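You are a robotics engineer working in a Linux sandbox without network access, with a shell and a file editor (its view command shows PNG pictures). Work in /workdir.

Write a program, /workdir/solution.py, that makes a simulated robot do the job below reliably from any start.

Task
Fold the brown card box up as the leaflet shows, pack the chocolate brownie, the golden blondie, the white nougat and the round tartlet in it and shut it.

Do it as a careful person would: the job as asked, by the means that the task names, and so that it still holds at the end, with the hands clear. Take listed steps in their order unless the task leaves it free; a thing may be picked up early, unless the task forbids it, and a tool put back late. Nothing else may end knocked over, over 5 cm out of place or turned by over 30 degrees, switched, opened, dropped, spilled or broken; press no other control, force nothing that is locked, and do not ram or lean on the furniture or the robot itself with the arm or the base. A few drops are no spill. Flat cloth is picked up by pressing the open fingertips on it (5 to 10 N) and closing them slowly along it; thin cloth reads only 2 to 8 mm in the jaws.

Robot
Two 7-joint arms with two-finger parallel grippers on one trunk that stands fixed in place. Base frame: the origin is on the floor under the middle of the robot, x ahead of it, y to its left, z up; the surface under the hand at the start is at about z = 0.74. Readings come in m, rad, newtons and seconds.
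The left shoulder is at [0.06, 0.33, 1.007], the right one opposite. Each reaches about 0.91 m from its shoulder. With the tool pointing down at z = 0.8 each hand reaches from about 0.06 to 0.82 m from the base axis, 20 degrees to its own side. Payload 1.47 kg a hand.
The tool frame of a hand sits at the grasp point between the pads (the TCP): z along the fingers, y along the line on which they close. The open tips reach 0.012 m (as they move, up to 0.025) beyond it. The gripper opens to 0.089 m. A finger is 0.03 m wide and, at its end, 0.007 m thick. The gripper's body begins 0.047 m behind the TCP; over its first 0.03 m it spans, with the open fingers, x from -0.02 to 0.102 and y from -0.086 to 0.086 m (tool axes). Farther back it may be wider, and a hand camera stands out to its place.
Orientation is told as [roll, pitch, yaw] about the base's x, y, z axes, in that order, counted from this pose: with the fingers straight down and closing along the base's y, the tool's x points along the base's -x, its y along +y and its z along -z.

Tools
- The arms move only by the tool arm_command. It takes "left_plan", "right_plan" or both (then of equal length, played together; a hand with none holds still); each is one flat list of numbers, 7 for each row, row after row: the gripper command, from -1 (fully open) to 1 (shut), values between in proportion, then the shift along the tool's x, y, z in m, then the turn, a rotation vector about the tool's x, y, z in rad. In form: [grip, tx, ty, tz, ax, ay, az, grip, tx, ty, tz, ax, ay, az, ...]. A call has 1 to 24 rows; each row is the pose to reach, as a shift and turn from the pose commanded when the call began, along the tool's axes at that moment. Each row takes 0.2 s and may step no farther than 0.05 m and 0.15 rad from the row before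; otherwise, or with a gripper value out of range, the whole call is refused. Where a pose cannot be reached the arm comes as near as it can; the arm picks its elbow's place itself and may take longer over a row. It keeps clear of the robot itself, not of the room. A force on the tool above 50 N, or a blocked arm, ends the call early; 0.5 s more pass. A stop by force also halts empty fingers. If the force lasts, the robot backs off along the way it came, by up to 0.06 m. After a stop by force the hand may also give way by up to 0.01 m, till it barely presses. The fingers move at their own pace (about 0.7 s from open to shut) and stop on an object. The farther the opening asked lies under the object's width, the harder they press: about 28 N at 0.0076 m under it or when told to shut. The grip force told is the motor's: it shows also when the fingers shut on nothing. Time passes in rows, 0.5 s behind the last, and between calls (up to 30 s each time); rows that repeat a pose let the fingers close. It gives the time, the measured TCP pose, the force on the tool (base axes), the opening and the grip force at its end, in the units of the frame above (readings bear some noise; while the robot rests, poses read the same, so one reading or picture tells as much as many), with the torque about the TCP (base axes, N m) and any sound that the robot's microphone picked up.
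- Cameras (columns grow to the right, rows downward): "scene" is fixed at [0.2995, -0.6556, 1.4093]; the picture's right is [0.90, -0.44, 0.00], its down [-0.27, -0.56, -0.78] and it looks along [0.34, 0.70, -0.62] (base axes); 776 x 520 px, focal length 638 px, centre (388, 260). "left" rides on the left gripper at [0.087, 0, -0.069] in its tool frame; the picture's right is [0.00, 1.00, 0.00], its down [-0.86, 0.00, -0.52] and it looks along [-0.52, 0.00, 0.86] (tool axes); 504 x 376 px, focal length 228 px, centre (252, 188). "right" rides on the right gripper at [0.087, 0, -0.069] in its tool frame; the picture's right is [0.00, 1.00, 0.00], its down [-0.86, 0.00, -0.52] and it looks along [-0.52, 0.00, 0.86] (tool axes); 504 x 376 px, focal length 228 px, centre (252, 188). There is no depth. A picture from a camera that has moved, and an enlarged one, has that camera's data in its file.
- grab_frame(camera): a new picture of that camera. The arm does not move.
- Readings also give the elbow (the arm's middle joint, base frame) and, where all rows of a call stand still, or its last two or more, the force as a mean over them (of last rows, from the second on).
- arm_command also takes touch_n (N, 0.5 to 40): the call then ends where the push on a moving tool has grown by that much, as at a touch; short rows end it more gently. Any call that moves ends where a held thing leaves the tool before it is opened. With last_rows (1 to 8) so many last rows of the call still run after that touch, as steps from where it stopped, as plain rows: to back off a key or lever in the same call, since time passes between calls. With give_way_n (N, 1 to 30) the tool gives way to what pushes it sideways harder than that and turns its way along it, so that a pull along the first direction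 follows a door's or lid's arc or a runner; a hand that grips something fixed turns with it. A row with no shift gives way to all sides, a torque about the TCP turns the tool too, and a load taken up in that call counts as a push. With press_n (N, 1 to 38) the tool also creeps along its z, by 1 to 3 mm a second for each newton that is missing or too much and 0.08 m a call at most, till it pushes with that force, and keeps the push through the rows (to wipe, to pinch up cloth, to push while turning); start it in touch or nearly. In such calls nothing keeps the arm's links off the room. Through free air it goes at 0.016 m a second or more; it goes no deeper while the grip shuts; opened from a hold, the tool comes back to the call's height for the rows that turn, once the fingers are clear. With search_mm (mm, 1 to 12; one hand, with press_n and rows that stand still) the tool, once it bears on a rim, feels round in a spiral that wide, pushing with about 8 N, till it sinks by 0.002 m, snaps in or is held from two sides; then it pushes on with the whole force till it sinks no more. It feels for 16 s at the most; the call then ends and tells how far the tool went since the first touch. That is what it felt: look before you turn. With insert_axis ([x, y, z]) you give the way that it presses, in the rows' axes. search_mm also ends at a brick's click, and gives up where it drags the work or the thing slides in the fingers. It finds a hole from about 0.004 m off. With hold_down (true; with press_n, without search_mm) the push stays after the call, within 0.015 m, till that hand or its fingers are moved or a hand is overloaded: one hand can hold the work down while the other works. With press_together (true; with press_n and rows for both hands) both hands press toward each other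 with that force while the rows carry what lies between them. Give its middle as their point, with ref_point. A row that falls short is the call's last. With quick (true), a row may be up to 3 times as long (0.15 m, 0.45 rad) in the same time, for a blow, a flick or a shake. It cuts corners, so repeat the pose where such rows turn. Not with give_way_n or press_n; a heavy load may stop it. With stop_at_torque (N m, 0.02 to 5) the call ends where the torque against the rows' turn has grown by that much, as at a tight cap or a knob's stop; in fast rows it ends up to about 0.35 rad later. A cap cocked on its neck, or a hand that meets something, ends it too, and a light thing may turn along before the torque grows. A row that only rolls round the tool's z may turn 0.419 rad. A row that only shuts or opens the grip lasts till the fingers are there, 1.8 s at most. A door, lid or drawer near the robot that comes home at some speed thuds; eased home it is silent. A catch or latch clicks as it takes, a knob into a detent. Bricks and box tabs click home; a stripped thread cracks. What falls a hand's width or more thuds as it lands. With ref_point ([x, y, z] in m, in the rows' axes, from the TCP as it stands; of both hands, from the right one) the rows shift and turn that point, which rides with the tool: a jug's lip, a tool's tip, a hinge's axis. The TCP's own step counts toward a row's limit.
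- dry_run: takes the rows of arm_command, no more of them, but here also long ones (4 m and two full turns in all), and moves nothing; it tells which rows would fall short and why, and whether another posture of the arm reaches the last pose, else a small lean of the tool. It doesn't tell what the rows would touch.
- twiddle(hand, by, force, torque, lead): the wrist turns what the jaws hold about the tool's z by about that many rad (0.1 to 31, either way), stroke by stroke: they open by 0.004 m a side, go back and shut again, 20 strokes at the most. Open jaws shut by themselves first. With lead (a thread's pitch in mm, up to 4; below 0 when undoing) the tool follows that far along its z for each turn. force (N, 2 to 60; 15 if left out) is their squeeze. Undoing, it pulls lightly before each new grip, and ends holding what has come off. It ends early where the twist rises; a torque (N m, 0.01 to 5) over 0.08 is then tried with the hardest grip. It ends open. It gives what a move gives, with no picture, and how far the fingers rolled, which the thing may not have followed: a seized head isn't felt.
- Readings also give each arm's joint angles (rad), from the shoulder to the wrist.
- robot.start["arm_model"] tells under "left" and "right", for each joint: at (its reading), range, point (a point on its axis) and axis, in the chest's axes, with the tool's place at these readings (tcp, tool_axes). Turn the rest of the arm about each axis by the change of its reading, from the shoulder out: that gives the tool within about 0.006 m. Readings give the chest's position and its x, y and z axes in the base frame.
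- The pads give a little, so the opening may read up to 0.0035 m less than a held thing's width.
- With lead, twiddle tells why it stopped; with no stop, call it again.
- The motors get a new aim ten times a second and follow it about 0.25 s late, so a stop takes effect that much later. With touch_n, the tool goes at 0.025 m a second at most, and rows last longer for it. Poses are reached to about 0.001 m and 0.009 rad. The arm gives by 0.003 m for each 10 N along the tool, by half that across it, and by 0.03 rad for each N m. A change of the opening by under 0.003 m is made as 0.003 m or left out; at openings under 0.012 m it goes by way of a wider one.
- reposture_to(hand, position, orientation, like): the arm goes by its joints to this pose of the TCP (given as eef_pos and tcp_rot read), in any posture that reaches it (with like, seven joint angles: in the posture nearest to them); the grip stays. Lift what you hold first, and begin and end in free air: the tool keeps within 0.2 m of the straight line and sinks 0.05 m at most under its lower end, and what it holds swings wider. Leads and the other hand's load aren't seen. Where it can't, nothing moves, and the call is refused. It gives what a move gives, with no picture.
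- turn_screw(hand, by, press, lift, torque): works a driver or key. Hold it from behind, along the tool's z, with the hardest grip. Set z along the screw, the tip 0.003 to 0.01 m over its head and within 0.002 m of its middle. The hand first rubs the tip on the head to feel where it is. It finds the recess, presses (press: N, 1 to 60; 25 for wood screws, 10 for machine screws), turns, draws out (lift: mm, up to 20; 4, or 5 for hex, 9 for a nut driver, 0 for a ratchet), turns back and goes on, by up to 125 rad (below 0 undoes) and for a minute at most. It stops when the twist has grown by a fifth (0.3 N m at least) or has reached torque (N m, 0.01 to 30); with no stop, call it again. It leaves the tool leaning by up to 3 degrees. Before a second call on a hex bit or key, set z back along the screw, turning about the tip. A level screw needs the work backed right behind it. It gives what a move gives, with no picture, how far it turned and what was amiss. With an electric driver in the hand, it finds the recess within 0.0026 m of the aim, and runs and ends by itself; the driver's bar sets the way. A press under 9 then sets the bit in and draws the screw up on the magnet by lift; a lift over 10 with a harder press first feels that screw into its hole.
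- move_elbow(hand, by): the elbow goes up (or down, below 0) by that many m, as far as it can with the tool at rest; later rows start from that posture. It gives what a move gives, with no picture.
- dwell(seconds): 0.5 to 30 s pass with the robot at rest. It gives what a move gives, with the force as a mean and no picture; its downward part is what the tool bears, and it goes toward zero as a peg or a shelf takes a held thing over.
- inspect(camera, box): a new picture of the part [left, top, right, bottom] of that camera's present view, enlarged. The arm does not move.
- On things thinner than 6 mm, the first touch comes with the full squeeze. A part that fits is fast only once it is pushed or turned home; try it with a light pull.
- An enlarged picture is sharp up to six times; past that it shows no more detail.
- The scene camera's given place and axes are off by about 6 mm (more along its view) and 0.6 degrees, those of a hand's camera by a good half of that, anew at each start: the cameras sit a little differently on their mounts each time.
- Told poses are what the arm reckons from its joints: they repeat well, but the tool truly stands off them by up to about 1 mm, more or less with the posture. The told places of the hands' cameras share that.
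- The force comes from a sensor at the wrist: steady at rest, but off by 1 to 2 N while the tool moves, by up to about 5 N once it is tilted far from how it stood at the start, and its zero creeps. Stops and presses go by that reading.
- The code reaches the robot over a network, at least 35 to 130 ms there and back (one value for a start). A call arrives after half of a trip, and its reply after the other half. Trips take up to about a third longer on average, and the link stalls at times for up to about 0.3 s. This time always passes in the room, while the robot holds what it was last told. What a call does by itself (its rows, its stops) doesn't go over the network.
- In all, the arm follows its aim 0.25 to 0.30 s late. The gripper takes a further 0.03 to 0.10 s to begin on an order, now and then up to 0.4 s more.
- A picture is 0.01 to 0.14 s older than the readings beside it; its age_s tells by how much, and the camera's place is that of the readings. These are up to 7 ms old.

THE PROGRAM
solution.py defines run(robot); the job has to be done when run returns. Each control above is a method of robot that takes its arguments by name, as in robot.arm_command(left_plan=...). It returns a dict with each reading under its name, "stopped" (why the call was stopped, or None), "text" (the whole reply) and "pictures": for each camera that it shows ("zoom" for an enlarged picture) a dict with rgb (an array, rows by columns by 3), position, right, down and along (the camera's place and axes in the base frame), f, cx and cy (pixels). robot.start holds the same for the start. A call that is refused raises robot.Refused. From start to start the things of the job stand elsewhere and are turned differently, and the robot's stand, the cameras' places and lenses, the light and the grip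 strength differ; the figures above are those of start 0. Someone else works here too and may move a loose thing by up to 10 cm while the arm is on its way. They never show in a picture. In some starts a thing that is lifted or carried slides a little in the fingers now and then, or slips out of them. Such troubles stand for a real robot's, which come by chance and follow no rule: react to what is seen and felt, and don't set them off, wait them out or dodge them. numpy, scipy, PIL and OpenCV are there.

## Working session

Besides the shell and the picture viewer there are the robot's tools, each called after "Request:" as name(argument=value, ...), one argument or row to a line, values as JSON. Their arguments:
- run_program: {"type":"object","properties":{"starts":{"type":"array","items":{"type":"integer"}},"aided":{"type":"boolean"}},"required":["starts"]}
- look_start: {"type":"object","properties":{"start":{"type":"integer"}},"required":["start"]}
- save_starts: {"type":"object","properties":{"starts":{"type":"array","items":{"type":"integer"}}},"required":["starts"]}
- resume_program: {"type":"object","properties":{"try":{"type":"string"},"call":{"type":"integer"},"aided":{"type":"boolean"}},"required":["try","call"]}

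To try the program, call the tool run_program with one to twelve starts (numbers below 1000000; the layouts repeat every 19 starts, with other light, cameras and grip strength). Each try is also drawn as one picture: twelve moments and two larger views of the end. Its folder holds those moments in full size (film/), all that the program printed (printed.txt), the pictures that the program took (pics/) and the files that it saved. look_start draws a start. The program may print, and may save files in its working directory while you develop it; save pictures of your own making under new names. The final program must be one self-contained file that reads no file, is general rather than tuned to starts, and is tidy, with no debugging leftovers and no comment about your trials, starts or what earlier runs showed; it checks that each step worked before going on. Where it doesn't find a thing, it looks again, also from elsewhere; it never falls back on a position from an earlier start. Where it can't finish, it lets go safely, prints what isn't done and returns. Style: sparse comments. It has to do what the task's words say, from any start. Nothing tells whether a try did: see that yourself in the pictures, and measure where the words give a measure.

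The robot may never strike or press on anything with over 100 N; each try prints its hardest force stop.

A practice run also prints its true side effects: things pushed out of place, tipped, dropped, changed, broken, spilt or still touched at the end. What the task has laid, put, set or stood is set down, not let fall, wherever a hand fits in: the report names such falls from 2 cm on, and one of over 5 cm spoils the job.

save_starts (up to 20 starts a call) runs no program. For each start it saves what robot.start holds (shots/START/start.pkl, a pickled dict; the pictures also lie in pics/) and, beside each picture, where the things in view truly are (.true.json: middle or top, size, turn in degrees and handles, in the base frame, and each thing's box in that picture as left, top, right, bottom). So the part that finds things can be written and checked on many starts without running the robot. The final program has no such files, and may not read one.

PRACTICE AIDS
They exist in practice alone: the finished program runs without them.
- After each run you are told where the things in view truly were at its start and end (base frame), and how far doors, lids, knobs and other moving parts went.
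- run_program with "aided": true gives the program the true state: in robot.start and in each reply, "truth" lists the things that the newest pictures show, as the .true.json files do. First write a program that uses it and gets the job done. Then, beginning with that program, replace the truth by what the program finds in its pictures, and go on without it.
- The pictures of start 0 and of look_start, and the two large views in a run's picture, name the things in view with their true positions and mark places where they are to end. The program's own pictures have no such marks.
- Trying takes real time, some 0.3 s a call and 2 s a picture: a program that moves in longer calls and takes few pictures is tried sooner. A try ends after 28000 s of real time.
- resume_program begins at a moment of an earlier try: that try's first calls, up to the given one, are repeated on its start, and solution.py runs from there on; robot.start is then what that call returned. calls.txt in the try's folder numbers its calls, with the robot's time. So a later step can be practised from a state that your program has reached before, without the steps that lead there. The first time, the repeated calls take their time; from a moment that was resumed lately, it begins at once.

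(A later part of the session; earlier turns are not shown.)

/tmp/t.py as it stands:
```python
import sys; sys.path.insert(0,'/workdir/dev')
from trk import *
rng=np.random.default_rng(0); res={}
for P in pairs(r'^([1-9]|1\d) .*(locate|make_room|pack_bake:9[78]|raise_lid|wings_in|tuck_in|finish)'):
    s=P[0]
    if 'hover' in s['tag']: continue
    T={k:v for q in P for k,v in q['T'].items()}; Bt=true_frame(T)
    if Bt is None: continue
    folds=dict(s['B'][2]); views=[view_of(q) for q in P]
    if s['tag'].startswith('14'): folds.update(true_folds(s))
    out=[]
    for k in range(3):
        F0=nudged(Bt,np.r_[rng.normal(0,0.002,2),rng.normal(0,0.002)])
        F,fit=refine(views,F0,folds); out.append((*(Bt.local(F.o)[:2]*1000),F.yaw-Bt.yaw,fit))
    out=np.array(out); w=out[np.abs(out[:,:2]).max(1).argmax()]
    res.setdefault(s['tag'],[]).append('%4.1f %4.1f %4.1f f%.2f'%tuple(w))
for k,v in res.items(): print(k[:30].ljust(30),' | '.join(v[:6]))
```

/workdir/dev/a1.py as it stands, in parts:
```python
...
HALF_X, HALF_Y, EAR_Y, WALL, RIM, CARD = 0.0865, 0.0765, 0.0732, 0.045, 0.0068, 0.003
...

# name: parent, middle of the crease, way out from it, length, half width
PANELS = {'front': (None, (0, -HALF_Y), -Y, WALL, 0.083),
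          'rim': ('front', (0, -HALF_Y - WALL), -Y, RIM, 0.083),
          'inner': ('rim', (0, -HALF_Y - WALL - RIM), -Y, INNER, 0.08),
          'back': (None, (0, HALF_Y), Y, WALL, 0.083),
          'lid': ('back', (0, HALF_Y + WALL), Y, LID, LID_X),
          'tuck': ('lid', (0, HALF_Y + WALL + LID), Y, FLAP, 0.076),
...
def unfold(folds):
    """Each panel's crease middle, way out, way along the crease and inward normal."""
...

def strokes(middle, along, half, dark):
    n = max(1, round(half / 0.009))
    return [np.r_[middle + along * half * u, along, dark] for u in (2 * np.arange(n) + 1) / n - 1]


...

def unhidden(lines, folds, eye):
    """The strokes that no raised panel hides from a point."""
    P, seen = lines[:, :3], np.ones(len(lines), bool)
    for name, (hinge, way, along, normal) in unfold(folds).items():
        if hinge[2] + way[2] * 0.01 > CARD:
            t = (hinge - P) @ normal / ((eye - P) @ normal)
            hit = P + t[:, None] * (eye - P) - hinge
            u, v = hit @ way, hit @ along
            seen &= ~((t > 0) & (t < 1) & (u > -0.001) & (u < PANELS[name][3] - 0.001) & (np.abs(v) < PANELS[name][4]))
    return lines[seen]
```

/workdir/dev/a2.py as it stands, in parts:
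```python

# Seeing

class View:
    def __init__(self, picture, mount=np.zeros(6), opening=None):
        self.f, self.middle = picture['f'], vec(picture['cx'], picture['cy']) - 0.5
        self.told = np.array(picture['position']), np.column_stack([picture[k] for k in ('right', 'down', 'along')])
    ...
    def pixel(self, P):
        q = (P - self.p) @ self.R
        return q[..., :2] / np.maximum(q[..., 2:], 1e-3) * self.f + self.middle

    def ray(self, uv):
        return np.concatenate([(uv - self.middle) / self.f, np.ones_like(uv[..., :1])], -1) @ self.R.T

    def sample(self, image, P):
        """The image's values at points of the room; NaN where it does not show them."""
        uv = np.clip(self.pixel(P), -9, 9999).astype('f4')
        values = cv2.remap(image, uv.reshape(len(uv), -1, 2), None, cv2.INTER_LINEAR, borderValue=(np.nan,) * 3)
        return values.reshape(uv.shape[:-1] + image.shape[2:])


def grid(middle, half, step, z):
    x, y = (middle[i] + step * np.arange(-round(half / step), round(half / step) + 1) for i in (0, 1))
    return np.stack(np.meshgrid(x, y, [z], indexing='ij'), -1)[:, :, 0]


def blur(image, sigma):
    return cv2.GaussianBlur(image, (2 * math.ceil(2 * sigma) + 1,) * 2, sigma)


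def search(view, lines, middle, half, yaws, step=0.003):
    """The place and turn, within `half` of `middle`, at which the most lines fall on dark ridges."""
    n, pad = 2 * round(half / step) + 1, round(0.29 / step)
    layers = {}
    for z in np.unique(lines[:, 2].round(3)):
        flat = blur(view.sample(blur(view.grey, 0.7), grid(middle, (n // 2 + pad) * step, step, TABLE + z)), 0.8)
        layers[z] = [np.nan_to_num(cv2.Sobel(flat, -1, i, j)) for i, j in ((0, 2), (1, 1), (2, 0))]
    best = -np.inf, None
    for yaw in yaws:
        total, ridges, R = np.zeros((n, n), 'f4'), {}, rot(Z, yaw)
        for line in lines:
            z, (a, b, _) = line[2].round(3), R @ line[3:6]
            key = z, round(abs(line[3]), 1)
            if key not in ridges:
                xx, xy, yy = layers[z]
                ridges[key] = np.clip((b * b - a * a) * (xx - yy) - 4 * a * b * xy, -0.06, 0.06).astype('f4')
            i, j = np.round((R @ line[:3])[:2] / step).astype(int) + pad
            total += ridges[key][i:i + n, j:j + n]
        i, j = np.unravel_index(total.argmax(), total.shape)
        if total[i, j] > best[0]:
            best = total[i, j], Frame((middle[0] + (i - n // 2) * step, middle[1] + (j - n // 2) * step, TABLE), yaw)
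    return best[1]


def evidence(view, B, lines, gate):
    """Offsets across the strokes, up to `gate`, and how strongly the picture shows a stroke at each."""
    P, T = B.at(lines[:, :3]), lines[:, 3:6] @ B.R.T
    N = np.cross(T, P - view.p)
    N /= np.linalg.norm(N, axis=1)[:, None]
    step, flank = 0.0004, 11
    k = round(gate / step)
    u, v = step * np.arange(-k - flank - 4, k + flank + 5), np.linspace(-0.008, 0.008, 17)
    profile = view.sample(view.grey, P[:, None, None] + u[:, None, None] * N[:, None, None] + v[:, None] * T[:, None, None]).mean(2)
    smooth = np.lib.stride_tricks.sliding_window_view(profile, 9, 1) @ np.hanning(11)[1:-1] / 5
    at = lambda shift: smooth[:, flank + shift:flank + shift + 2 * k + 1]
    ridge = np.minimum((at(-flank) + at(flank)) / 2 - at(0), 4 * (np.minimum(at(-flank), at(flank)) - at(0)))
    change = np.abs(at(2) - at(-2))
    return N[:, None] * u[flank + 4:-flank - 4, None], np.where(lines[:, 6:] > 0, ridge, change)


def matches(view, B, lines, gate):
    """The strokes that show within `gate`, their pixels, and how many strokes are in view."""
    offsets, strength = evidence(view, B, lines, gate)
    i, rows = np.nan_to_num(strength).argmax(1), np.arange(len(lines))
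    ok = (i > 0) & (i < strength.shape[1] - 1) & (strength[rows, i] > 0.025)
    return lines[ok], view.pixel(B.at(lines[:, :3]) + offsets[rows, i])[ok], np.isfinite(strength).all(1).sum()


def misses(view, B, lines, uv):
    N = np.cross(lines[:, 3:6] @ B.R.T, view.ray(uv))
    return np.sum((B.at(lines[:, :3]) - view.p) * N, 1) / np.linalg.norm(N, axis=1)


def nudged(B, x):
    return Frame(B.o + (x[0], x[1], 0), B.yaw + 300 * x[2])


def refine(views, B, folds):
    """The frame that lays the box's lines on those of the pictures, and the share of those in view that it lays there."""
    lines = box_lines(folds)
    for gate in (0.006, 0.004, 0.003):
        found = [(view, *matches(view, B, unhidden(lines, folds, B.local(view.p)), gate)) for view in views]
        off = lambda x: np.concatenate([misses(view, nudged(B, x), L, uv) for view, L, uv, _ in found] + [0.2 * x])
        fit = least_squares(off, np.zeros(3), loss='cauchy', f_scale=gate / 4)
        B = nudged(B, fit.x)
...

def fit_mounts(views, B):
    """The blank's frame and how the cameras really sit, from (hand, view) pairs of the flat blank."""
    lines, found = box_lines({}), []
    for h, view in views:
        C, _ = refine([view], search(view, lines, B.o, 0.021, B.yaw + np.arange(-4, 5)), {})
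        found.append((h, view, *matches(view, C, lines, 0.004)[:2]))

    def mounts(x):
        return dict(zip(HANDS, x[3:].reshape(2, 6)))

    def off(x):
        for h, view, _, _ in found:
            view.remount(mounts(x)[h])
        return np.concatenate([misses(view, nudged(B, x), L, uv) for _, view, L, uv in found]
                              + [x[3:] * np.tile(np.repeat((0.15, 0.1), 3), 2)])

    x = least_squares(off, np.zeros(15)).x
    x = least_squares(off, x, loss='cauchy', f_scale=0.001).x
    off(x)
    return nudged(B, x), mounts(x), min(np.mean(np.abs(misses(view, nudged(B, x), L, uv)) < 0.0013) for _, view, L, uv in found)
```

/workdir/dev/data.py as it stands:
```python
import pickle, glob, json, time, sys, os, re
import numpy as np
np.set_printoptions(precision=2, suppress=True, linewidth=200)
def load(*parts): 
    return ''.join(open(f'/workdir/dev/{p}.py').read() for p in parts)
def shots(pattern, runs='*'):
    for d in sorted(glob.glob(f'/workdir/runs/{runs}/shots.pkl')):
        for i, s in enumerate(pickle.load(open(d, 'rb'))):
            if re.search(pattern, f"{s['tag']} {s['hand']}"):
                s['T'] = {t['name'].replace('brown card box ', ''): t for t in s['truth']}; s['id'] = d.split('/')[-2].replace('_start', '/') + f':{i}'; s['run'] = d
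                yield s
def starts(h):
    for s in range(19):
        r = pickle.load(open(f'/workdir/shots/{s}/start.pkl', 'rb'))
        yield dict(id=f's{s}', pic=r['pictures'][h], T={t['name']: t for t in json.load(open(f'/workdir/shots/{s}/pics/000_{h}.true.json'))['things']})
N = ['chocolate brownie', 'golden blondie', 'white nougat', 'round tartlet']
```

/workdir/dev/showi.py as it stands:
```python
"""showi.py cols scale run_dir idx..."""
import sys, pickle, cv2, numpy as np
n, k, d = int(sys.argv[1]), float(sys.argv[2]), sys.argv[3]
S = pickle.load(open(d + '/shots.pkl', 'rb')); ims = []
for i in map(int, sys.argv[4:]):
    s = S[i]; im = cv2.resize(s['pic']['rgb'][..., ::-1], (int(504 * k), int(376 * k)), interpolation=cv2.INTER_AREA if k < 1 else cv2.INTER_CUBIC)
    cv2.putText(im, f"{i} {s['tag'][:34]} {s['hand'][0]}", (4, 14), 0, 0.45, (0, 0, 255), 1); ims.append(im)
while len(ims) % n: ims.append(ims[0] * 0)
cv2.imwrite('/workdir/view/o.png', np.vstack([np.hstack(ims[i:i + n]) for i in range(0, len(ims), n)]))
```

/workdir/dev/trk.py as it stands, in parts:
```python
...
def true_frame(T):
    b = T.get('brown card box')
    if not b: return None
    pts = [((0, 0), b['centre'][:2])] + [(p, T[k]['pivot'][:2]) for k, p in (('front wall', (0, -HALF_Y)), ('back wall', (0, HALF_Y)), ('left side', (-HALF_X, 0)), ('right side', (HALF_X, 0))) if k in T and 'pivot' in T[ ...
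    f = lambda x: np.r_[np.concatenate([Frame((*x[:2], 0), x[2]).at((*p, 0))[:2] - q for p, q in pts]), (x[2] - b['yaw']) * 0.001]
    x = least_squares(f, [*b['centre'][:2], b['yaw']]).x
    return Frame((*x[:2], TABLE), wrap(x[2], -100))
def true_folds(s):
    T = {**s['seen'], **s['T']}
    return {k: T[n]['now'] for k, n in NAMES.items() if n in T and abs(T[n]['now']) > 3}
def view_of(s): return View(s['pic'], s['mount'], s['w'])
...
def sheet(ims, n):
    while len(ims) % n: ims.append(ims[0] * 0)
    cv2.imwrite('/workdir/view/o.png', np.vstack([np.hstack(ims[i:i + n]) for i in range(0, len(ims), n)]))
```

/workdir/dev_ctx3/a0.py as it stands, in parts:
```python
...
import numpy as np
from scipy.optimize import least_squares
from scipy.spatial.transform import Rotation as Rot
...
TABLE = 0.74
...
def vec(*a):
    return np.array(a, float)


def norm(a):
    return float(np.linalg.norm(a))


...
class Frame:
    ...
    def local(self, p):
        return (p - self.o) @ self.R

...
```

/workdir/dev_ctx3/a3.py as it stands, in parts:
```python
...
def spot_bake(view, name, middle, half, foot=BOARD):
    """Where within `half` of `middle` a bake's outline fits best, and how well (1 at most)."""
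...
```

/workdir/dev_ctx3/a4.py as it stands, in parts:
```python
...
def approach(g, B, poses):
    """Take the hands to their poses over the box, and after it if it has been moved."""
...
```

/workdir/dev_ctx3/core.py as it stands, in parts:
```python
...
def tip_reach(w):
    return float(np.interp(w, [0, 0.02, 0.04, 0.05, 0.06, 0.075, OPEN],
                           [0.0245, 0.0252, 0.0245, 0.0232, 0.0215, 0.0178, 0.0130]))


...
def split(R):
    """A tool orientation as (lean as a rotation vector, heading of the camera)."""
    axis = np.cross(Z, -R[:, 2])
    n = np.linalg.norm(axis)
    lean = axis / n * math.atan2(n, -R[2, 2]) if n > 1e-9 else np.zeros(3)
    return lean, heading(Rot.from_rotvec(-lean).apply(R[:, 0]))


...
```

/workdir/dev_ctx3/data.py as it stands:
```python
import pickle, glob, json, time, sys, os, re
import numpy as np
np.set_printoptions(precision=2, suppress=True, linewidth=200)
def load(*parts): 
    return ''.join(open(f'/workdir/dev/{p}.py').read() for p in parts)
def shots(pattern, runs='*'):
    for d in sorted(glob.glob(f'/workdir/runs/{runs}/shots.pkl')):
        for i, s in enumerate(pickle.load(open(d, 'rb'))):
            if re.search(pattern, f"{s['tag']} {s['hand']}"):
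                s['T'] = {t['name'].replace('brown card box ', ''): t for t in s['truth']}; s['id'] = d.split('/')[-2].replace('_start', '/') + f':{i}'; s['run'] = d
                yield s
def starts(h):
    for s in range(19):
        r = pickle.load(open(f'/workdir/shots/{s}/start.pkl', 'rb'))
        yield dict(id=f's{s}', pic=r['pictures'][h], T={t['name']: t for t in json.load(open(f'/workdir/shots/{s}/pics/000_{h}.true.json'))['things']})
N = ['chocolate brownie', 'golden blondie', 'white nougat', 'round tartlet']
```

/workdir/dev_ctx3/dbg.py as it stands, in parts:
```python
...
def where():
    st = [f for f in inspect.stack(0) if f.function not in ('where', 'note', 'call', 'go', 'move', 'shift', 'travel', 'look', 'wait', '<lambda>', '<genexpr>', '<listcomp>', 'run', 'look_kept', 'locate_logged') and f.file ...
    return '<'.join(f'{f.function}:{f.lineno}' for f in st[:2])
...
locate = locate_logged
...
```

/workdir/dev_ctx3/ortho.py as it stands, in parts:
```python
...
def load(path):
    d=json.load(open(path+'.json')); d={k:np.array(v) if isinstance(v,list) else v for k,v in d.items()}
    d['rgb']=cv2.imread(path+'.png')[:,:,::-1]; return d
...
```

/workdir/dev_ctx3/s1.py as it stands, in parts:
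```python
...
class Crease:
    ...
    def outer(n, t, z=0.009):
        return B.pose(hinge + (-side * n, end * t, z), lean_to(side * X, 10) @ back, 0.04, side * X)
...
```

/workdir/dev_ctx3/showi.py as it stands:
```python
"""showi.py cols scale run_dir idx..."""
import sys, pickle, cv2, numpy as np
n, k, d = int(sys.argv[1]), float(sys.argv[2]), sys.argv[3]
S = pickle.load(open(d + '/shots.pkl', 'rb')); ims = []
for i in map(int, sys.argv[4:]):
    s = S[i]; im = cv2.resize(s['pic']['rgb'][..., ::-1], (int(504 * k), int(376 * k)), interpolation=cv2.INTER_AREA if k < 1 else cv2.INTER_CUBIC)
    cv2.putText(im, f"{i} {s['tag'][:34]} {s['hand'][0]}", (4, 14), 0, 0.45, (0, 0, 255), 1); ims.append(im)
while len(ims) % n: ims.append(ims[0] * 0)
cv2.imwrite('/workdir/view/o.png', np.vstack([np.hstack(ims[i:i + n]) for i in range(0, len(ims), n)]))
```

```bash
cd /workdir/dev; python3 - <<'E'
a1 = open('a1.py').read()
i = a1.index('def strokes(')
j = a1.index('def unhidden(')
a1 = a1[:i] + '''def strokes(middle, along, half, look):
    n = max(1, round(half / 0.009))
    return [np.r_[middle + along * half * u, along, look] for u in (2 * np.arange(n) + 1) / n - 1]


def edge_lines(folds, name):
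    """Strokes on the cut edge that is on top of a side wall or an ear, else on the outside of a panel's crease."""
    panels, (parent, _, _, length, half) = unfold(folds), PANELS[name]
    hinge, way, along, normal = panels[name]
    if name[0] == 'side':
        return strokes(hinge + way * (length - 0.0005), along, half, CUT)
    if name[0] == 'ear':
        return strokes(hinge + way * 0.022 + panels[parent][1] * 0.0195, way, 0.014, CUT)
    corner = normal + (panels[parent][3] if parent else Z)
    return strokes(hinge - corner / norm(corner) * 0.0018, along, half - 0.004, CORNER)


def box_lines(folds):
    """Short strokes (place, direction, look) on the parts whose place is certain."""
    out = []
    for name, (hinge, way, along, normal) in unfold(folds).items():
        if not folds.get(name) and normal[2] > 0.99 and name not in ('rim', 'inner'):
            line = strokes(hinge + normal * CARD / 2, along, PANELS[name][4] - 0.003, SCORE)
            out += [s for s in line if name != 'front' or not 0.022 < abs(s[0]) < 0.068]
        elif name[0] == 'side':
            out += strokes(hinge - np.cross(along, Z) * -CARD / 2 * 0 + vec(name[1], 0, -1) * 0.0013, along, 0.07, CORNER)
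    if 'front' in folds:
        for name in [('side', -1), ('side', 1), 'front', 'rim', 'inner'] + ['back', 'lid'] * ('lid' in folds):
            out += edge_lines(folds, name)
    return np.array(out)


'''.replace("hinge - np.cross(along, Z) * -CARD / 2 * 0 + vec", "hinge + vec") + a1[j:]
a1 = a1.replace("# name: parent, middle", "# How a line looks: the contrast of a dark line or, below 0, of a change of shade\nSCORE, CUT, CORNER = 0.04, 0.25, -0.08\n\n# name: parent, middle")
open('a1.py','w').write(a1)
a2 = open('a2.py').read()
i, j = a2.index('def evidence('), a2.index('def fit_mounts(')
a2 = a2[:i] + '''def evidence(view, B, lines, gate):
    """The strokes in view, the directions across them, and how well a line shows at each offset up to `gate`."""
    P, T = B.at(lines[:, :3]), lines[:, 3:6] @ B.R.T
    N = np.cross(T, P - view.p)
    N /= np.linalg.norm(N, axis=1)[:, None]
    k, flank = round(gate / FINE), 11
    u, v = FINE * np.arange(-k - flank - 4, k + flank + 5), np.linspace(-0.008, 0.008, 17)
    profile = view.sample(view.grey, P[:, None, None] + u[:, None, None] * N[:, None, None] + v[:, None] * T[:, None, None]).mean(2)
    smooth = np.lib.stride_tricks.sliding_window_view(profile, 9, 1) @ np.hanning(11)[1:-1] / 5
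    at = lambda shift: smooth[:, flank + shift:flank + shift + 2 * k + 1]
    ridge = np.minimum((at(-flank) + at(flank)) / 2 - at(0), 4 * (np.minimum(at(-flank), at(flank)) - at(0)))
    strength = np.where(lines[:, 6:] > 0, ridge, np.abs(at(2) - at(-2))) / np.abs(lines[:, 6:])
    seen, strength = np.isfinite(strength[:, k]), np.nan_to_num(strength)
    peaks = np.tanh(np.maximum(strength, 0)) * (strength == maximum_filter1d(strength, 9))
    spread = np.exp(-0.5 * (np.subtract.outer(*[np.arange(2 * k + 1)] * 2) * FINE / 0.0012) ** 2)
    return lines[seen], N[seen], (peaks[seen, None] * spread).max(2)


def nudged(B, x):
    return Frame(B.o + (x[0], x[1], 0), B.yaw + 300 * x[2])


def refine(views, B, folds):
    """The frame near B that lays the box's lines on those of the pictures, and how well they fit (1 at most)."""
    lines = box_lines(folds)
    for half in (0.01, 0.002):
        moves = np.stack(np.meshgrid(*[np.linspace(-half, half, 17)] * 3), -1).reshape(-1, 3)
        total, count = -np.sum((moves / 0.006) ** 2, 1), 0
        for view in views:
            L, N, shown = evidence(view, B, unhidden(lines, folds, B.local(view.p)), 2 * half)
            effect = np.c_[N[:, :2], np.cross(B.at(L[:, :3]) - B.o, N)[:, 2] * math.radians(300)]
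            offsets = np.round(moves @ effect.T / FINE).astype(int) + shown.shape[1] // 2
            total, count = total + shown[np.arange(len(L)), np.clip(offsets, 0, shown.shape[1] - 1)].sum(1), count + len(L)
        B = nudged(B, moves[total.argmax()])
    return B, total.max() / max(20, count)


def matches(view, B, lines):
    """The strokes that show in the picture, and their pixels."""
    L, N, shown = evidence(view, B, lines, 0.004)
    offsets, clear = FINE * (shown.argmax(1) - shown.shape[1] // 2), shown.max(1) > 0.5
    return L[clear], view.pixel(B.at(L[:, :3]) + N * offsets[:, None])[clear]


def misses(view, B, lines, uv):
    N = np.cross(lines[:, 3:6] @ B.R.T, view.ray(uv))
    return np.sum((B.at(lines[:, :3]) - view.p) * N, 1) / np.linalg.norm(N, axis=1)


''' + a2[j:]
a2 = a2.replace("*matches(view, C, lines, 0.004)[:2]", "*matches(view, C, lines)").replace("# Seeing\n", "# Seeing\n\nFINE = 0.0004\n\n")
open('a2.py','w').write(a2)
a0 = open('a0.py').read().replace("from scipy.optimize", "from scipy.ndimage import maximum_filter1d\nfrom scipy.optimize")
open('a0.py','w').write(a0)
E
sed -i 's/rng.normal(0,0.002,2),rng.normal(0,0.002)/rng.normal(0,0.003,2),rng.normal(0,0.002)/' /tmp/t.py; time python3 /tmp/t.py
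```

```text
1 locate:491<approach:503       0.7 -0.3  0.5 f0.84 | -1.1 -0.5  0.1 f0.87 | -0.6 -2.1  0.4 f0.85 | -1.1  0.5  0.3 f0.82
1 locate:491<raise_side:706    -0.1 -1.0  0.4 f0.72 | -0.4 -1.3  0.8 f0.66 | -0.2 -1.7  0.4 f0.69 | -0.2  0.9  0.0 f0.66
2 locate:491<approach:503      -0.3  0.3 -0.2 f0.81 | -1.0 -1.8 -0.7 f0.75 | -0.6 -2.0  0.1 f0.78 | -1.4  0.6 -0.4 f0.84
2 locate:491<raise_side:706     0.6  0.0 -0.0 f0.83 | -0.8  0.0 -0.5 f0.72 | -0.5 -1.2  0.1 f0.81 | -1.1  0.2 -0.1 f0.73
3 locate:491<approach:503       2.5 -0.1  0.5 f0.80 |  4.0 -0.8  0.6 f0.76 | -1.9 -1.8 -0.4 f0.77 | -1.4  0.3 -0.3 f0.85
3 locate:491<fold_ears:748      1.2 -0.6 -0.4 f0.84 |  1.8  0.1  0.3 f0.81 | -3.1 -0.8 -0.8 f0.74 | -2.5  2.0 -0.6 f0.76 | -0.3 -2.1 -0.1 f0.70 | -0.0 -0.7  0.1 f0.82
4 locate:491<approach:503       1.9 -0.3  0.8 f0.80 |  1.8 -0.9  0.7 f0.82 | -0.8 -2.2  0.2 f0.78 | -3.7  0.5 -0.3 f0.74
4 locate:491<fold_ears:748      3.4 -2.4 -0.4 f0.44 |  3.3  0.5  0.6 f0.83 |  1.7 -2.0 -0.6 f0.47 |  2.2 -0.2  0.6 f0.68 | -1.3 -2.9  0.7 f0.54 | -0.9 -1.5 -0.1 f0.75
5 locate:491<approach:503      -5.9  0.2  0.0 f0.57 | -1.0 -1.5 -0.6 f0.74 | -1.0 -1.0 -0.2 f0.70 | -1.3 -0.9 -0.5 f0.74 | -0.3 -1.8 -0.2 f0.71 | -0.5  1.3 -0.3 f0.76
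5 locate:491<raise_front:770    1.9 -0.6  0.2 f0.55 | -2.9 -1.1 -0.5 f0.61 |  1.2 -2.3  0.3 f0.48 |  3.8  1.5  0.5 f0.53
6 locate:491<approach:503       0.4 -0.6  0.1 f0.69 | -1.0 -0.7 -0.1 f0.61 |  0.6 -2.5  0.0 f0.61 | -1.1 -0.3 -0.2 f0.60
7 make_room:1077                0.2 -0.1  0.2 f0.58 | -0.2 -1.1  0.1 f0.55 | -0.6 -2.1  0.1 f0.58 | -1.4  0.4 -0.1 f0.50
8 pack_bake:975                 0.2 -0.8 -0.1 f0.58 | -0.2 -0.8 -0.1 f0.51 | -0.4 -2.1  0.4 f0.57 | -1.4  1.4 -0.5 f0.32
8 pack_bake:985                 0.4 -0.8  0.1 f0.61 |  0.1 -0.9  0.1 f0.47 | -0.4 -2.1  0.1 f0.53 | -0.7  1.2 -0.7 f0.35
9 pack_bake:975                 0.8 -0.8 -0.1 f0.56 | -0.1 -1.2  0.2 f0.58 | -0.4 -1.9  0.4 f0.57
9 pack_bake:985                 0.4 -0.6  0.0 f0.61 |  0.1 -0.9  0.0 f0.53 | -0.4 -1.9  0.3 f0.55
10 pack_bake:975                1.0  3.3 -0.1 f0.42 | -0.1 -8.8  0.0 f0.29 |  0.1 -2.3  0.3 f0.36
10 pack_bake:985                0.6 -1.1 -0.1 f0.50 |  0.0 -0.7  0.0 f0.37 | -0.3 -0.8 -0.6 f0.38
11 pack_bake:975               -0.9 -0.7  0.0 f0.50 | -0.3 -1.2  0.1 f0.53 | -0.3 -1.8  0.5 f0.60
11 pack_bake:985               -0.1 -0.8 -0.1 f0.54 | -0.3 -0.0 -0.8 f0.51 | -0.3 -1.7  0.3 f0.54
12 approach:503<raise_lid:1005 -0.5 -0.5 -0.2 f0.57 |  1.5 -0.7  0.1 f0.61 |  0.8 -1.8  0.2 f0.68
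12 wings_in:1019                2.0 -7.0  2.2 f0.29 |  0.7 -0.3  0.6 f0.61 |  1.4 -0.2  1.4 f0.55
13 approach:503<tuck_in:1048   -9.7 -1.8  0.3 f0.63 | -1.6 -1.2 -0.0 f0.69 | 12.1 -1.2 -0.0 f0.57 |  0.1 -2.3  0.6 f0.65 | -0.1 -2.2  0.3 f0.68
14 finish:1084                  0.3 -0.6 -0.0 f0.51 |  0.3 -1.6  0.0 f0.59 | -0.6 -2.1  0.0 f0.71
real	0m10.912s
user	0m17.859s
sys	0m0.607s
```

```bash
cd /workdir/dev; cat > /tmp/t2.py <<'E'
import sys; sys.path.insert(0,'/workdir/dev')
from trk import *
ims=[]
sel=[('048_start1',31),('048_start1',32),('048_start10',19),('048_start10',20),('048_start8',25),('048_start8',26),('048_start16',67),('048_start16',68),('048_start1',-6)]
for run,i in sel:
    s=list(shots('.',run))[i]; B=true_frame({**s['seen'],**s['T']}); folds=s['B'][2]; v=view_of(s)
    k=1.2; im=cv2.resize(s['pic']['rgb'][...,::-1],None,fx=k,fy=k,interpolation=cv2.INTER_CUBIC); px=lambda P:(v.pixel(P)+0.5)*k-0.5
    L,N,shown=evidence(v,B,unhidden(box_lines(folds),folds,B.local(v.p)),0.006)
    for l,n,sh in zip(L,N,shown):
        P=B.at(l[:3]); o=(sh.argmax()-len(sh)//2)*FINE
        cv2.circle(im,tuple(px(P).round().astype(int).tolist()),1,(255,0,0),-1)
        if sh.max()>0.3: cv2.circle(im,tuple(px(P+n*o).round().astype(int).tolist()),2,(0,255,0) if abs(o)<0.0016 else (0,0,255),1)
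    cv2.putText(im,s['id']+s['tag'][:12],(4,14),0,0.45,(0,0,255),1); ims.append(im)
sheet(ims,3)
E
python3 /tmp/t2.py
```

```text
(no output)
```

View /workdir/view/o.png

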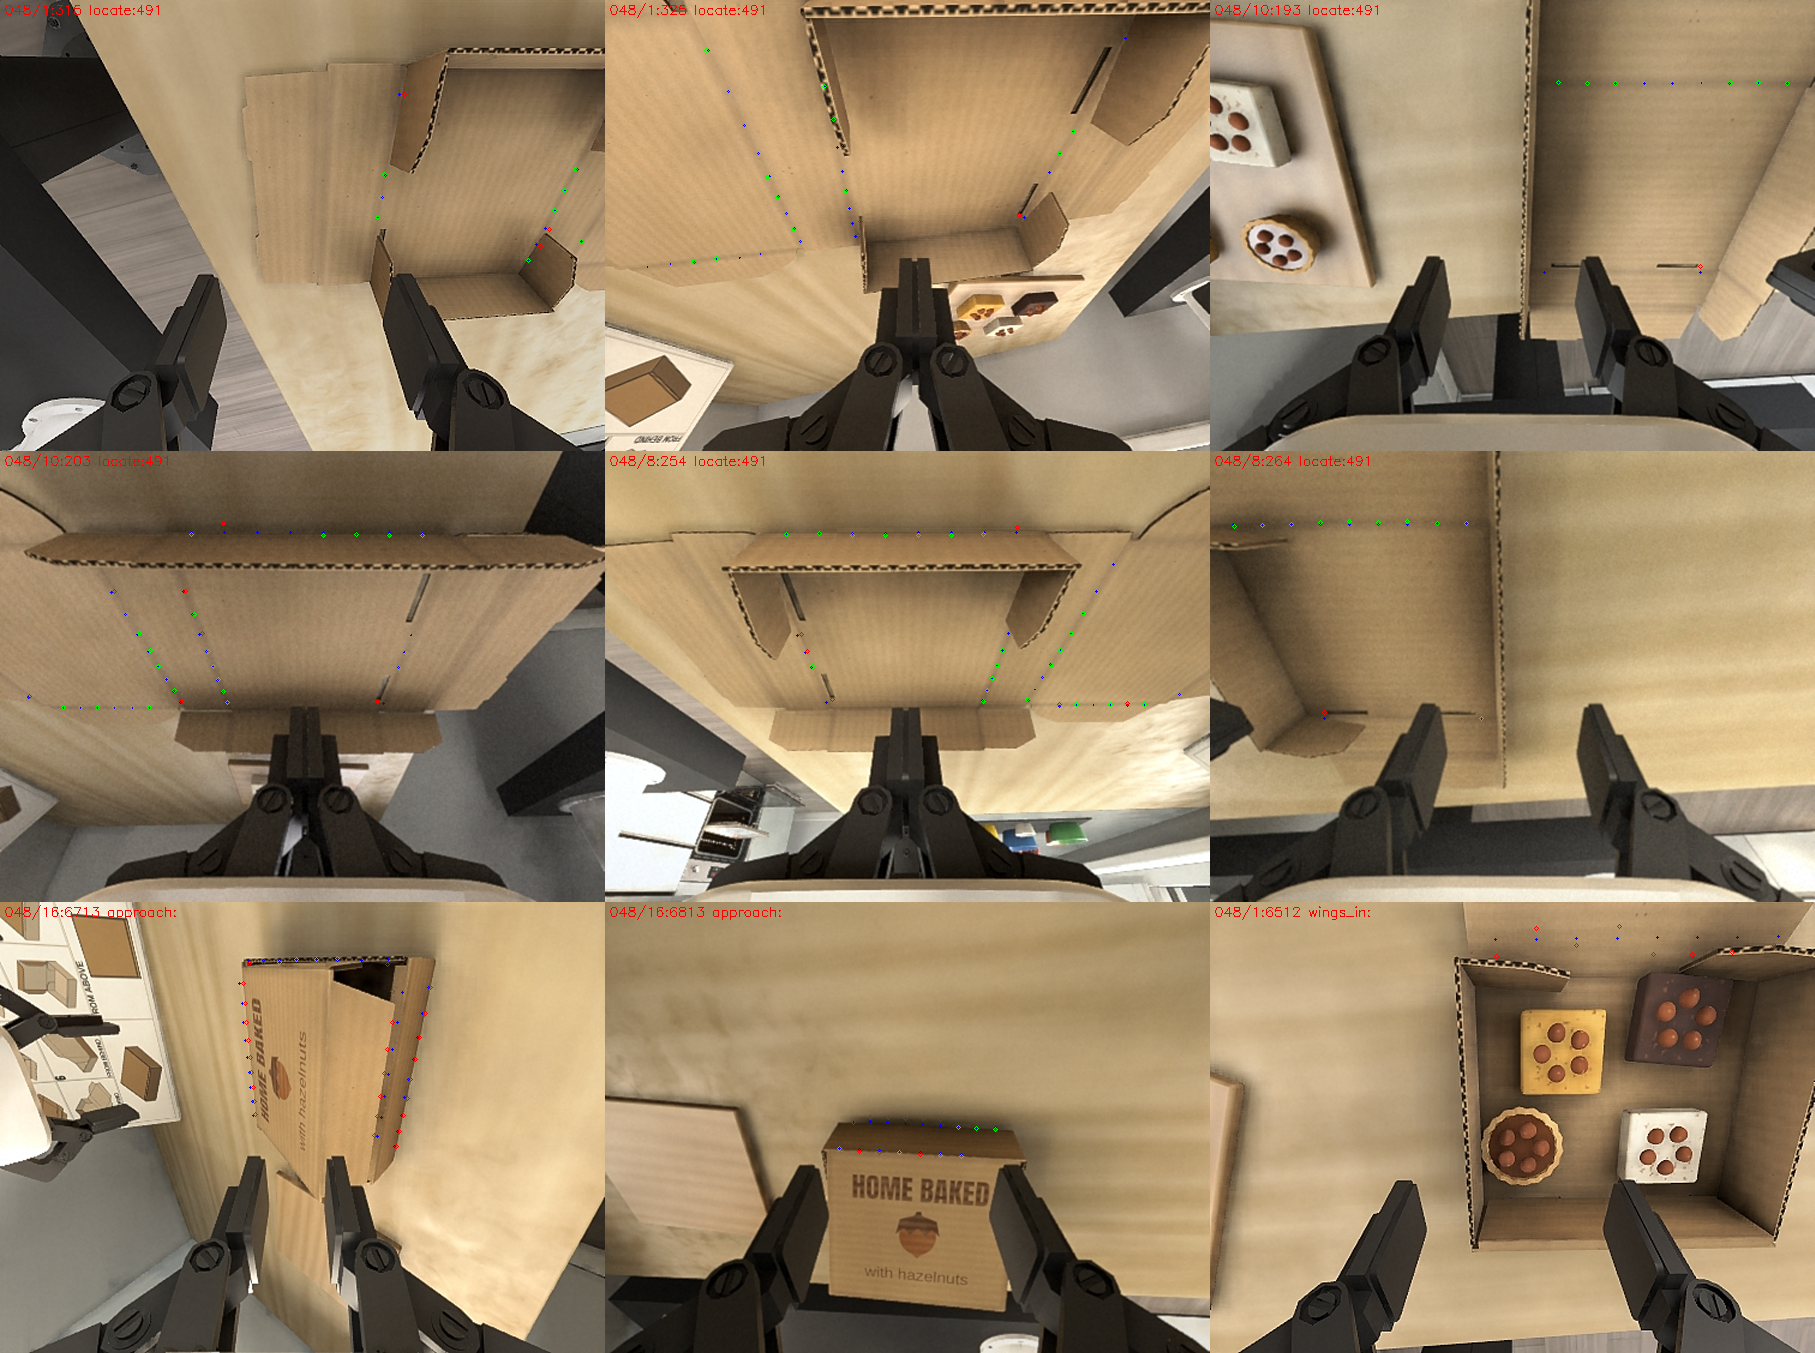

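```bash
cd /workdir; awk '/^== 8/,/^== 10/' runs/048_start1/trace.txt | grep -v ^STATE | cut -c1-190 | grep -v locate; python3 dev/showi.py 4 0.9 runs/048_start1 5 6 40 41 46 47 52 53; cp view/o.png view/o1.png; python3 - <<'E'
import pickle
for s in (1,16):
  S=pickle.load(open(f'/workdir/runs/048_start{s}/shots.pkl','rb'))
  for i in (40,46): print([ (t['name'][:7],t['centre'],t['yaw']) for t in S[i]['truth'] if t['name'].split()[-1] in('brownie','blondie')], S[i]['hands']['left'][0])
E
```

```text
== 8 packing the chocolate brownie call 246 t=447 bw=39 fw=90 iw=104 lbe=95 lfe=90 llw=54 ls=89 lf=70 rbe=95 rfe=90 rlw=54 rs=89 wt=75 [0.497, -0.187, 0.741] -95.0
247 overview:475<find_bake:528  |l[-2,0,0] w88.8 g0.0
249 hover_over:951<pack_bake:966 
251 pack_bake:967 brownie[0.459,0.151,0.76]-22/0
252 pack_bake:969 brownie[0.458,0.146,0.761]-19/2 |l[-1,0,-1] w44.8 g1.8
253 pack_bake:969  |l[-1,0,-1] w42.9 g2.1
254 pack_bake:969  |l[-1,0,-1] w40.3 g5.4
255 pack_bake:972 brownie[0.457,0.146,0.818]-19/2 |l[-1,0,-1] w40.3 g4.8
256 pack_bake:974 brownie[0.559,-0.224,0.817]-1/2 |l[-1,0,-1] w40.3 g4.8
259 pack_bake:980 box[0.497,-0.189,0.741]-95/0 brownie[0.556,-0.223,0.787]-1/21 rbe=92 |l[-1,0,-1] w40.3 g4.4
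260 pack_bake:982 box[0.5,-0.193,0.741]-94/0 brownie[0.552,-0.223,0.772]0/44 rbe=84 |l[-1,0,-1] w40.3 g4.2
261 pack_bake:983 brownie[0.546,-0.227,0.753]-12/0
262 pack_bake:984 
== 9 packing the golden blondie call 264 t=471 bw=39 fw=90 iw=104 lbe=94 lfe=90 llw=54 ls=89 lf=70 rbe=84 rfe=90 rlw=54 rs=89 wt=75 [0.5, -0.193, 0.741] -94.0
265 overview:475<find_bake:528  |l[-2,0,-1] w88.8 g0.1
267 hover_over:951<pack_bake:966 
269 pack_bake:967 
270 pack_bake:969  |l[-1,0,-1] w44.4 g1.2
271 pack_bake:969  |l[-1,0,-1] w42.5 g2.6
272 pack_bake:969  |l[-1,0,0] w40.3 g4.8
273 pack_bake:972 blondie[0.507,0.116,0.817]-33/0 |l[-1,0,-1] w40.3 g5.2
274 pack_bake:974 blondie[0.533,-0.162,0.813]-5/2 |l[-1,0,-1] w40.3 g4.8
277 pack_bake:980 blondie[0.534,-0.161,0.774]-4/6 |l[-1,0,-1] w40.3 g4.4
278 pack_bake:982 blondie[0.535,-0.162,0.755]-5/4 |l[-2,-1,3] w40.3 g4.5
279 pack_bake:983 brownie[0.546,-0.23,0.753]-10/0 blondie[0.535,-0.162,0.753]-5/0
280 pack_bake:984 
== 10 packing the white nougat call 282 t=495 bw=39 fw=90 iw=104 lbe=94 lfe=90 llw=54 ls=89 lf=70 rbe=84 rfe=90 rlw=54 rs=89 wt=75 [0.5, -0.193, 0.741] -94.0
[('chocola', [0.429, 0.156, 0.76], -23.0), ('golden ', [0.509, 0.116, 0.76], -33.0)] [0.4251 0.1553 0.8315]
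[('chocola', [0.546, -0.227, 0.753], -12.0), ('golden ', [0.509, 0.116, 0.76], -33.0)] [0.5056 0.1198 0.8318]
[('chocola', [0.523, 0.054, 0.76], 86.0), ('golden ', [0.536, 0.143, 0.76], 76.0)] [0.5155 0.0524 0.8319]
[('chocola', [0.512, -0.223, 0.753], 85.0), ('golden ', [0.536, 0.143, 0.76], 76.0)] [0.5291 0.1429 0.8313]
```

View /workdir/view/o.png

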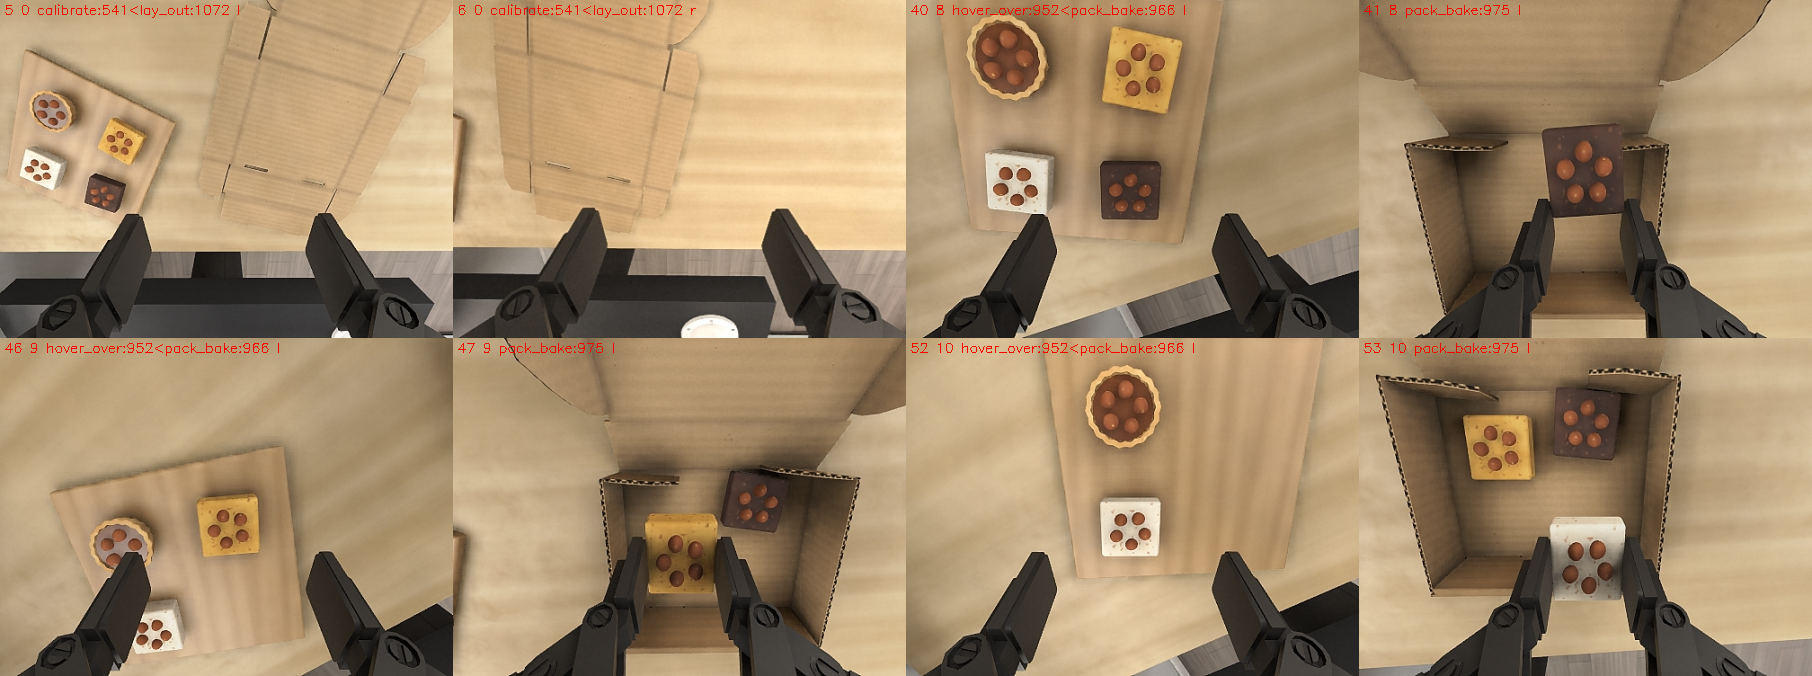

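```bash
cd /workdir/dev; python3 - <<'E'
a1 = open('a1.py').read()
a1 = a1.replace('''        elif name[0] == 'side':
            out += strokes(hinge + vec(name[1], 0, -1) * 0.0013, along, 0.07, CORNER)
''', '')
open('a1.py','w').write(a1)
a2 = open('a2.py').read()
i, j = a2.index('def search('), a2.index('def evidence(')
a2 = a2[:i] + '''def search(view, folds, middle, half, yaws, step=0.003):
    """The place and turn, within `half` of `middle`, at which the most lines of the box show."""
    n, pad, lines = 2 * round(half / step) + 1, round(0.29 / step), box_lines(folds)
    layers = {}
    for z in np.unique(lines[:, 2].round(3)):
        flat = blur(view.sample(blur(view.grey, 0.7), grid(middle, (n // 2 + pad) * step, step, TABLE + z)), 0.8)
        layers[z] = [np.nan_to_num(cv2.Sobel(flat, -1, i, j)) for i, j in ((0, 1), (1, 0), (0, 2), (1, 1), (2, 0))]
    best = -np.inf, None
    for yaw in yaws:
        F = Frame((*middle[:2], TABLE), yaw)
        total, shown = np.zeros((n, n), 'f4'), {}
        for line in unhidden(lines, folds, F.local(view.p)) if folds else lines:
            z, (a, b, _), look = line[2].round(3), F.R @ line[3:6], line[6]
            key = z, round(abs(line[3]), 1), look
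            if key not in shown:
                x, y, xx, xy, yy = layers[z]
                ridge = (b * b - a * a) * (xx - yy) - 4 * a * b * xy if look > 0 else (abs(a * y - b * x) - abs(a * x + b * y)) / 4
                shown[key] = np.clip(ridge / (1.5 * abs(look)), -1, 1).astype('f4')
            i, j = np.round((F.R @ line[:3])[:2] / step).astype(int) + pad
            total += shown[key][i:i + n, j:j + n]
        i, j = np.unravel_index(total.argmax(), total.shape)
        if total[i, j] > best[0]:
            best = total[i, j], Frame(F.o + step * vec(i - n // 2, j - n // 2, 0), yaw)
    return best[1]


''' + a2[j:]
a2 = a2.replace("search(view, lines, B.o", "search(view, {}, B.o")
a2 = a2.replace('''def matches(view''', '''def showing(views, B, folds, names):
    """How well the edges of the named panels show where these folds put them (1 at most)."""
    lines = np.array([line for name in names for line in edge_lines(folds, name)])
    shown = [evidence(view, B, unhidden(lines, folds, B.local(view.p)), 0.004)[2] for view in views]
    return sum(s[:, s.shape[1] // 2].sum() for s in shown) / max(len(lines), sum(map(len, shown)))


def gauge(views, B, name, angles, edges=None):
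    """Note the fold at which a panel's edges show best, if they do show; gives it, else 0."""
    fit, angle = max((showing(views, B, {**B.folds, name: a}, edges or [name]), a) for a in angles)
    B.folds[name] = angle if fit > 0.3 else B.folds.get(name, 0)
    return angle if fit > 0.3 else 0


def matches(view''')
open('a2.py','w').write(a2)
E
cat > /tmp/t3.py <<'E'
import sys; sys.path.insert(0,'/workdir/dev')
from trk import *
rng=np.random.default_rng(0)
for s in shots(r'^(7 make|8 pack_bake:985|11 pack_bake:985|12 approach.*left|13 approach.*left|14 .*right|6 locate.*right)','048*'):
    Bt=true_frame({**s['seen'],**s['T']}); folds=dict(s['B'][2]); v=view_of(s)
    if s['tag'].startswith('14'): folds.update(true_folds(s))
    t=time.time(); F=search(v,folds,Bt.o+np.r_[rng.uniform(-.1,.1,2),0],0.15,Bt.yaw+np.arange(-41,40,2)); F,fit=refine([v],F,folds)
    bad=max(refine([v],nudged(Bt,np.r_[d,0]),folds)[1] for d in ((.03,.03),(-.04,.02),(0.05,0),(0,-.05)))
    print(s['id'],s['tag'][:12],s['hand'][0],(Bt.local(F.o)[:2]*1000).round(1),round(F.yaw-Bt.yaw,1),'f%.2f bad %.2f'%(fit,bad),end=' || ')
print(time.time()-t)
E
python3 /tmp/t3.py
```

```text
048/1:36 6 locate:491 r [ 0.6 -0.2] -0.0 f0.69 bad 0.46 || 048/1:37 7 make_room: l [ -19.5 -161.3] 5.6 f0.36 bad 0.54 || 048/1:38 7 make_room: r [-1.2 -0.7] 0.2 f0.55 bad 0.41 || 048/1:43 8 pack_bake: l [ -6.7 155. ] -0.3 f0.52 bad 0.45 || 048/1:44 8 pack_bake: r [-13.8  10.2] 10.4 f0.23 bad 0.32 || 048/1:61 11 pack_bake l [99.5 29.1] -39.5 f0.39 bad 0.50 || 048/1:62 11 pack_bake r [-2.2 -0.9] -0.1 f0.53 bad 0.36 || 048/1:63 12 approach: l [69.4 58.9] -40.1 f0.36 bad 0.44 || 048/1:67 13 approach: l [-9.4 -1.6] -0.1 f0.63 bad 0.59 || 048/1:70 14 finish:10 r [ 0.7 -0.3] -0.2 f0.45 bad 0.43 || 048/10:40 6 locate:491 r [ 0.2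 -1.1] 0.2 f0.55 bad 0.39 || 048/10:41 7 make_room: l [11.3  8.7] 0.3 f0.66 bad 0.52 || 048/10:42 7 make_room: r [11.4 -1.2] -0.2 f0.58 bad 0.55 || 048/10:47 8 pack_bake: l [  2.4 145.2] 33.1 f0.26 bad 0.25 || 048/10:48 8 pack_bake: r [-138.7  -27.6] 23.1 f0.21 bad 0.40 || 048/10:65 11 pack_bake l [-0.1  1.2] -0.5 f0.64 bad 0.42 || 048/10:66 11 pack_bake r [-80.9 -33.8] 30.3 f0.31 bad 0.43 || 048/10:67 12 approach: l [ 0.8 -0.6] -0.2 f0.67 bad 0.50 || 048/10:71 13 approach: l [ 0.3 -1.8] 0.9 f0.56 bad 0.48 || 048/10:73 13 approach: l [ 0.9 -2.9] -0.2 f0.54 bad 0.51 || 048/10:76 14 finish:10 r [  0.1 -41.7] -0.0 f0.59 bad 0.36 || 048/16:36 6 locate:491 r [ 1.6 -2.3] 0.2 f0.55 bad 0.31 || 048/16:37 7 make_room: l [-30.9   7.9] -0.0 f0.60 bad 0.51 || 048/16:38 7 make_room: r [11.3 -1.9] 0.5 f0.56 bad 0.51 || 048/16:43 8 pack_bake: l [ 1.7 -2.1] 0.2 f0.46 bad 0.25 || 048/16:44 8 pack_bake: r [11.3 -1.6] 0.4 f0.55 bad 0.30 || 048/16:61 11 pack_bake l [-59.6   7.7] -2.7 f0.54 bad 0.49 || 048/16:62 11 pack_bake r [11.4 -1.8] 0.5 f0.51 bad 0.42 || 048/16:63 12 approach: l [ 0.4 -1.9] 0.2 f0.82 bad 0.48 || 048/16:67 13 approach: l [ 0.2 -3.6] 1.7 f0.55 bad 0.53 || 048/16:69 13 approach: l [ 0.3 -2.6] 1.0 f0.61 bad 0.57 || 048/16:72 14 finish:10 r [-0.1 -2.1] 0.2 f0.70 bad 0.46 || 048/8:36 6 locate:491 r [-2.2  0. ] -0.5 f0.58 bad 0.42 || 048/8:37 7 make_room: l [  23.7 -161.4] 4.8 f0.45 bad 0.51 || 048/8:38 7 make_room: r [9.9 8.4] 0.3 f0.34 bad 0.20 || 048/8:43 8 pack_bake: l [-10.  145.5] 0.7 f0.53 bad 0.27 || 048/8:44 8 pack_bake: r [-231.9 -135.1] 34.1 f0.35 bad 0.25 || 0.3622395992279053
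```

```bash
cd /workdir/dev; cat > /tmp/t4.py <<'E'
import sys; sys.path.insert(0,'/workdir/dev')
from trk import *
for s in shots(r'^(8|9|10|11) pack_bake:9(75|85) left','048*'):
    name=N[int(s['tag'].split()[0])-8]; t=s['T'].get(name)
    if not t: continue
    c=np.array(t['centre']); v=view_of(s); p,R,w=s['hands']['left']
    if '975' in s['tag']: foot=p[2]+R[2,2]*tip_reach(w)-0.006
    else: foot=TABLE+CARD
    F,fit=spot_bake(v,name,c+(0.01,-0.01,0),0.04,foot)
    print(s['id'],s['tag'][-3:],name.split()[1],((F.o-c)[:2]*1000).round(1),'dz %.0f'%((c[2]-0.01-foot)*1000),'f%.2f'%fit,end=' || ')
E
python3 /tmp/t4.py
```

```text
048/1:41 975 brownie [  1.  -16.7] dz 1 f0.41 || 048/1:43 985 brownie [ 10. -40.] dz 0 f0.33 || 048/1:47 975 blondie [ 1.3 13. ] dz -5 f0.23 || 048/1:49 985 blondie [-1. -2.] dz 0 f0.82 || 048/1:53 975 nougat [34.7 22. ] dz 1 f0.27 || 048/1:55 985 nougat [-0.7 -1. ] dz 0 f0.95 || 048/1:59 975 tartlet [-2.3 -1.3] dz 2 f0.45 || 048/1:61 985 tartlet [-0.7 -1.3] dz 0 f0.89 || 048/10:45 975 brownie [1.  0.7] dz 1 f0.38 || 048/10:47 985 brownie [ 1.3 -2. ] dz 0 f0.71 || 048/10:51 975 blondie [ 0.  -2.7] dz 2 f0.41 || 048/10:53 985 blondie [-0.3 -3. ] dz 0 f0.78 || 048/10:57 975 nougat [39.7  3.3] dz 0 f0.37 || 048/10:59 985 nougat [-0.3  0. ] dz 0 f0.95 || 048/10:63 975 tartlet [54.3 15. ] dz 3 f0.29 || 048/10:65 985 tartlet [ -1.7 -20.3] dz 0 f0.27 || 048/16:41 975 brownie [ 22.3 -21.7] dz 1 f0.37 || 048/16:43 985 brownie [ -2.3 -24. ] dz 0 f0.60 || 048/16:47 975 blondie [-1.  0.] dz 2 f0.37 || 048/16:49 985 blondie [-1.7 -2. ] dz 0 f0.78 || 048/16:53 975 nougat [35.3 13. ] dz 1 f0.32 || 048/16:55 985 nougat [-2.  0.] dz 0 f0.98 || 048/16:59 975 tartlet [ 53.  -41.7] dz 1 f0.30 || 048/16:61 985 tartlet [  4.  -13.3] dz 0 f0.32 || 048/8:41 975 brownie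 [ 33.7 -24.7] dz -5 f0.27 || 048/8:43 985 brownie [ -1. -20.] dz 0 f0.54 || 
```

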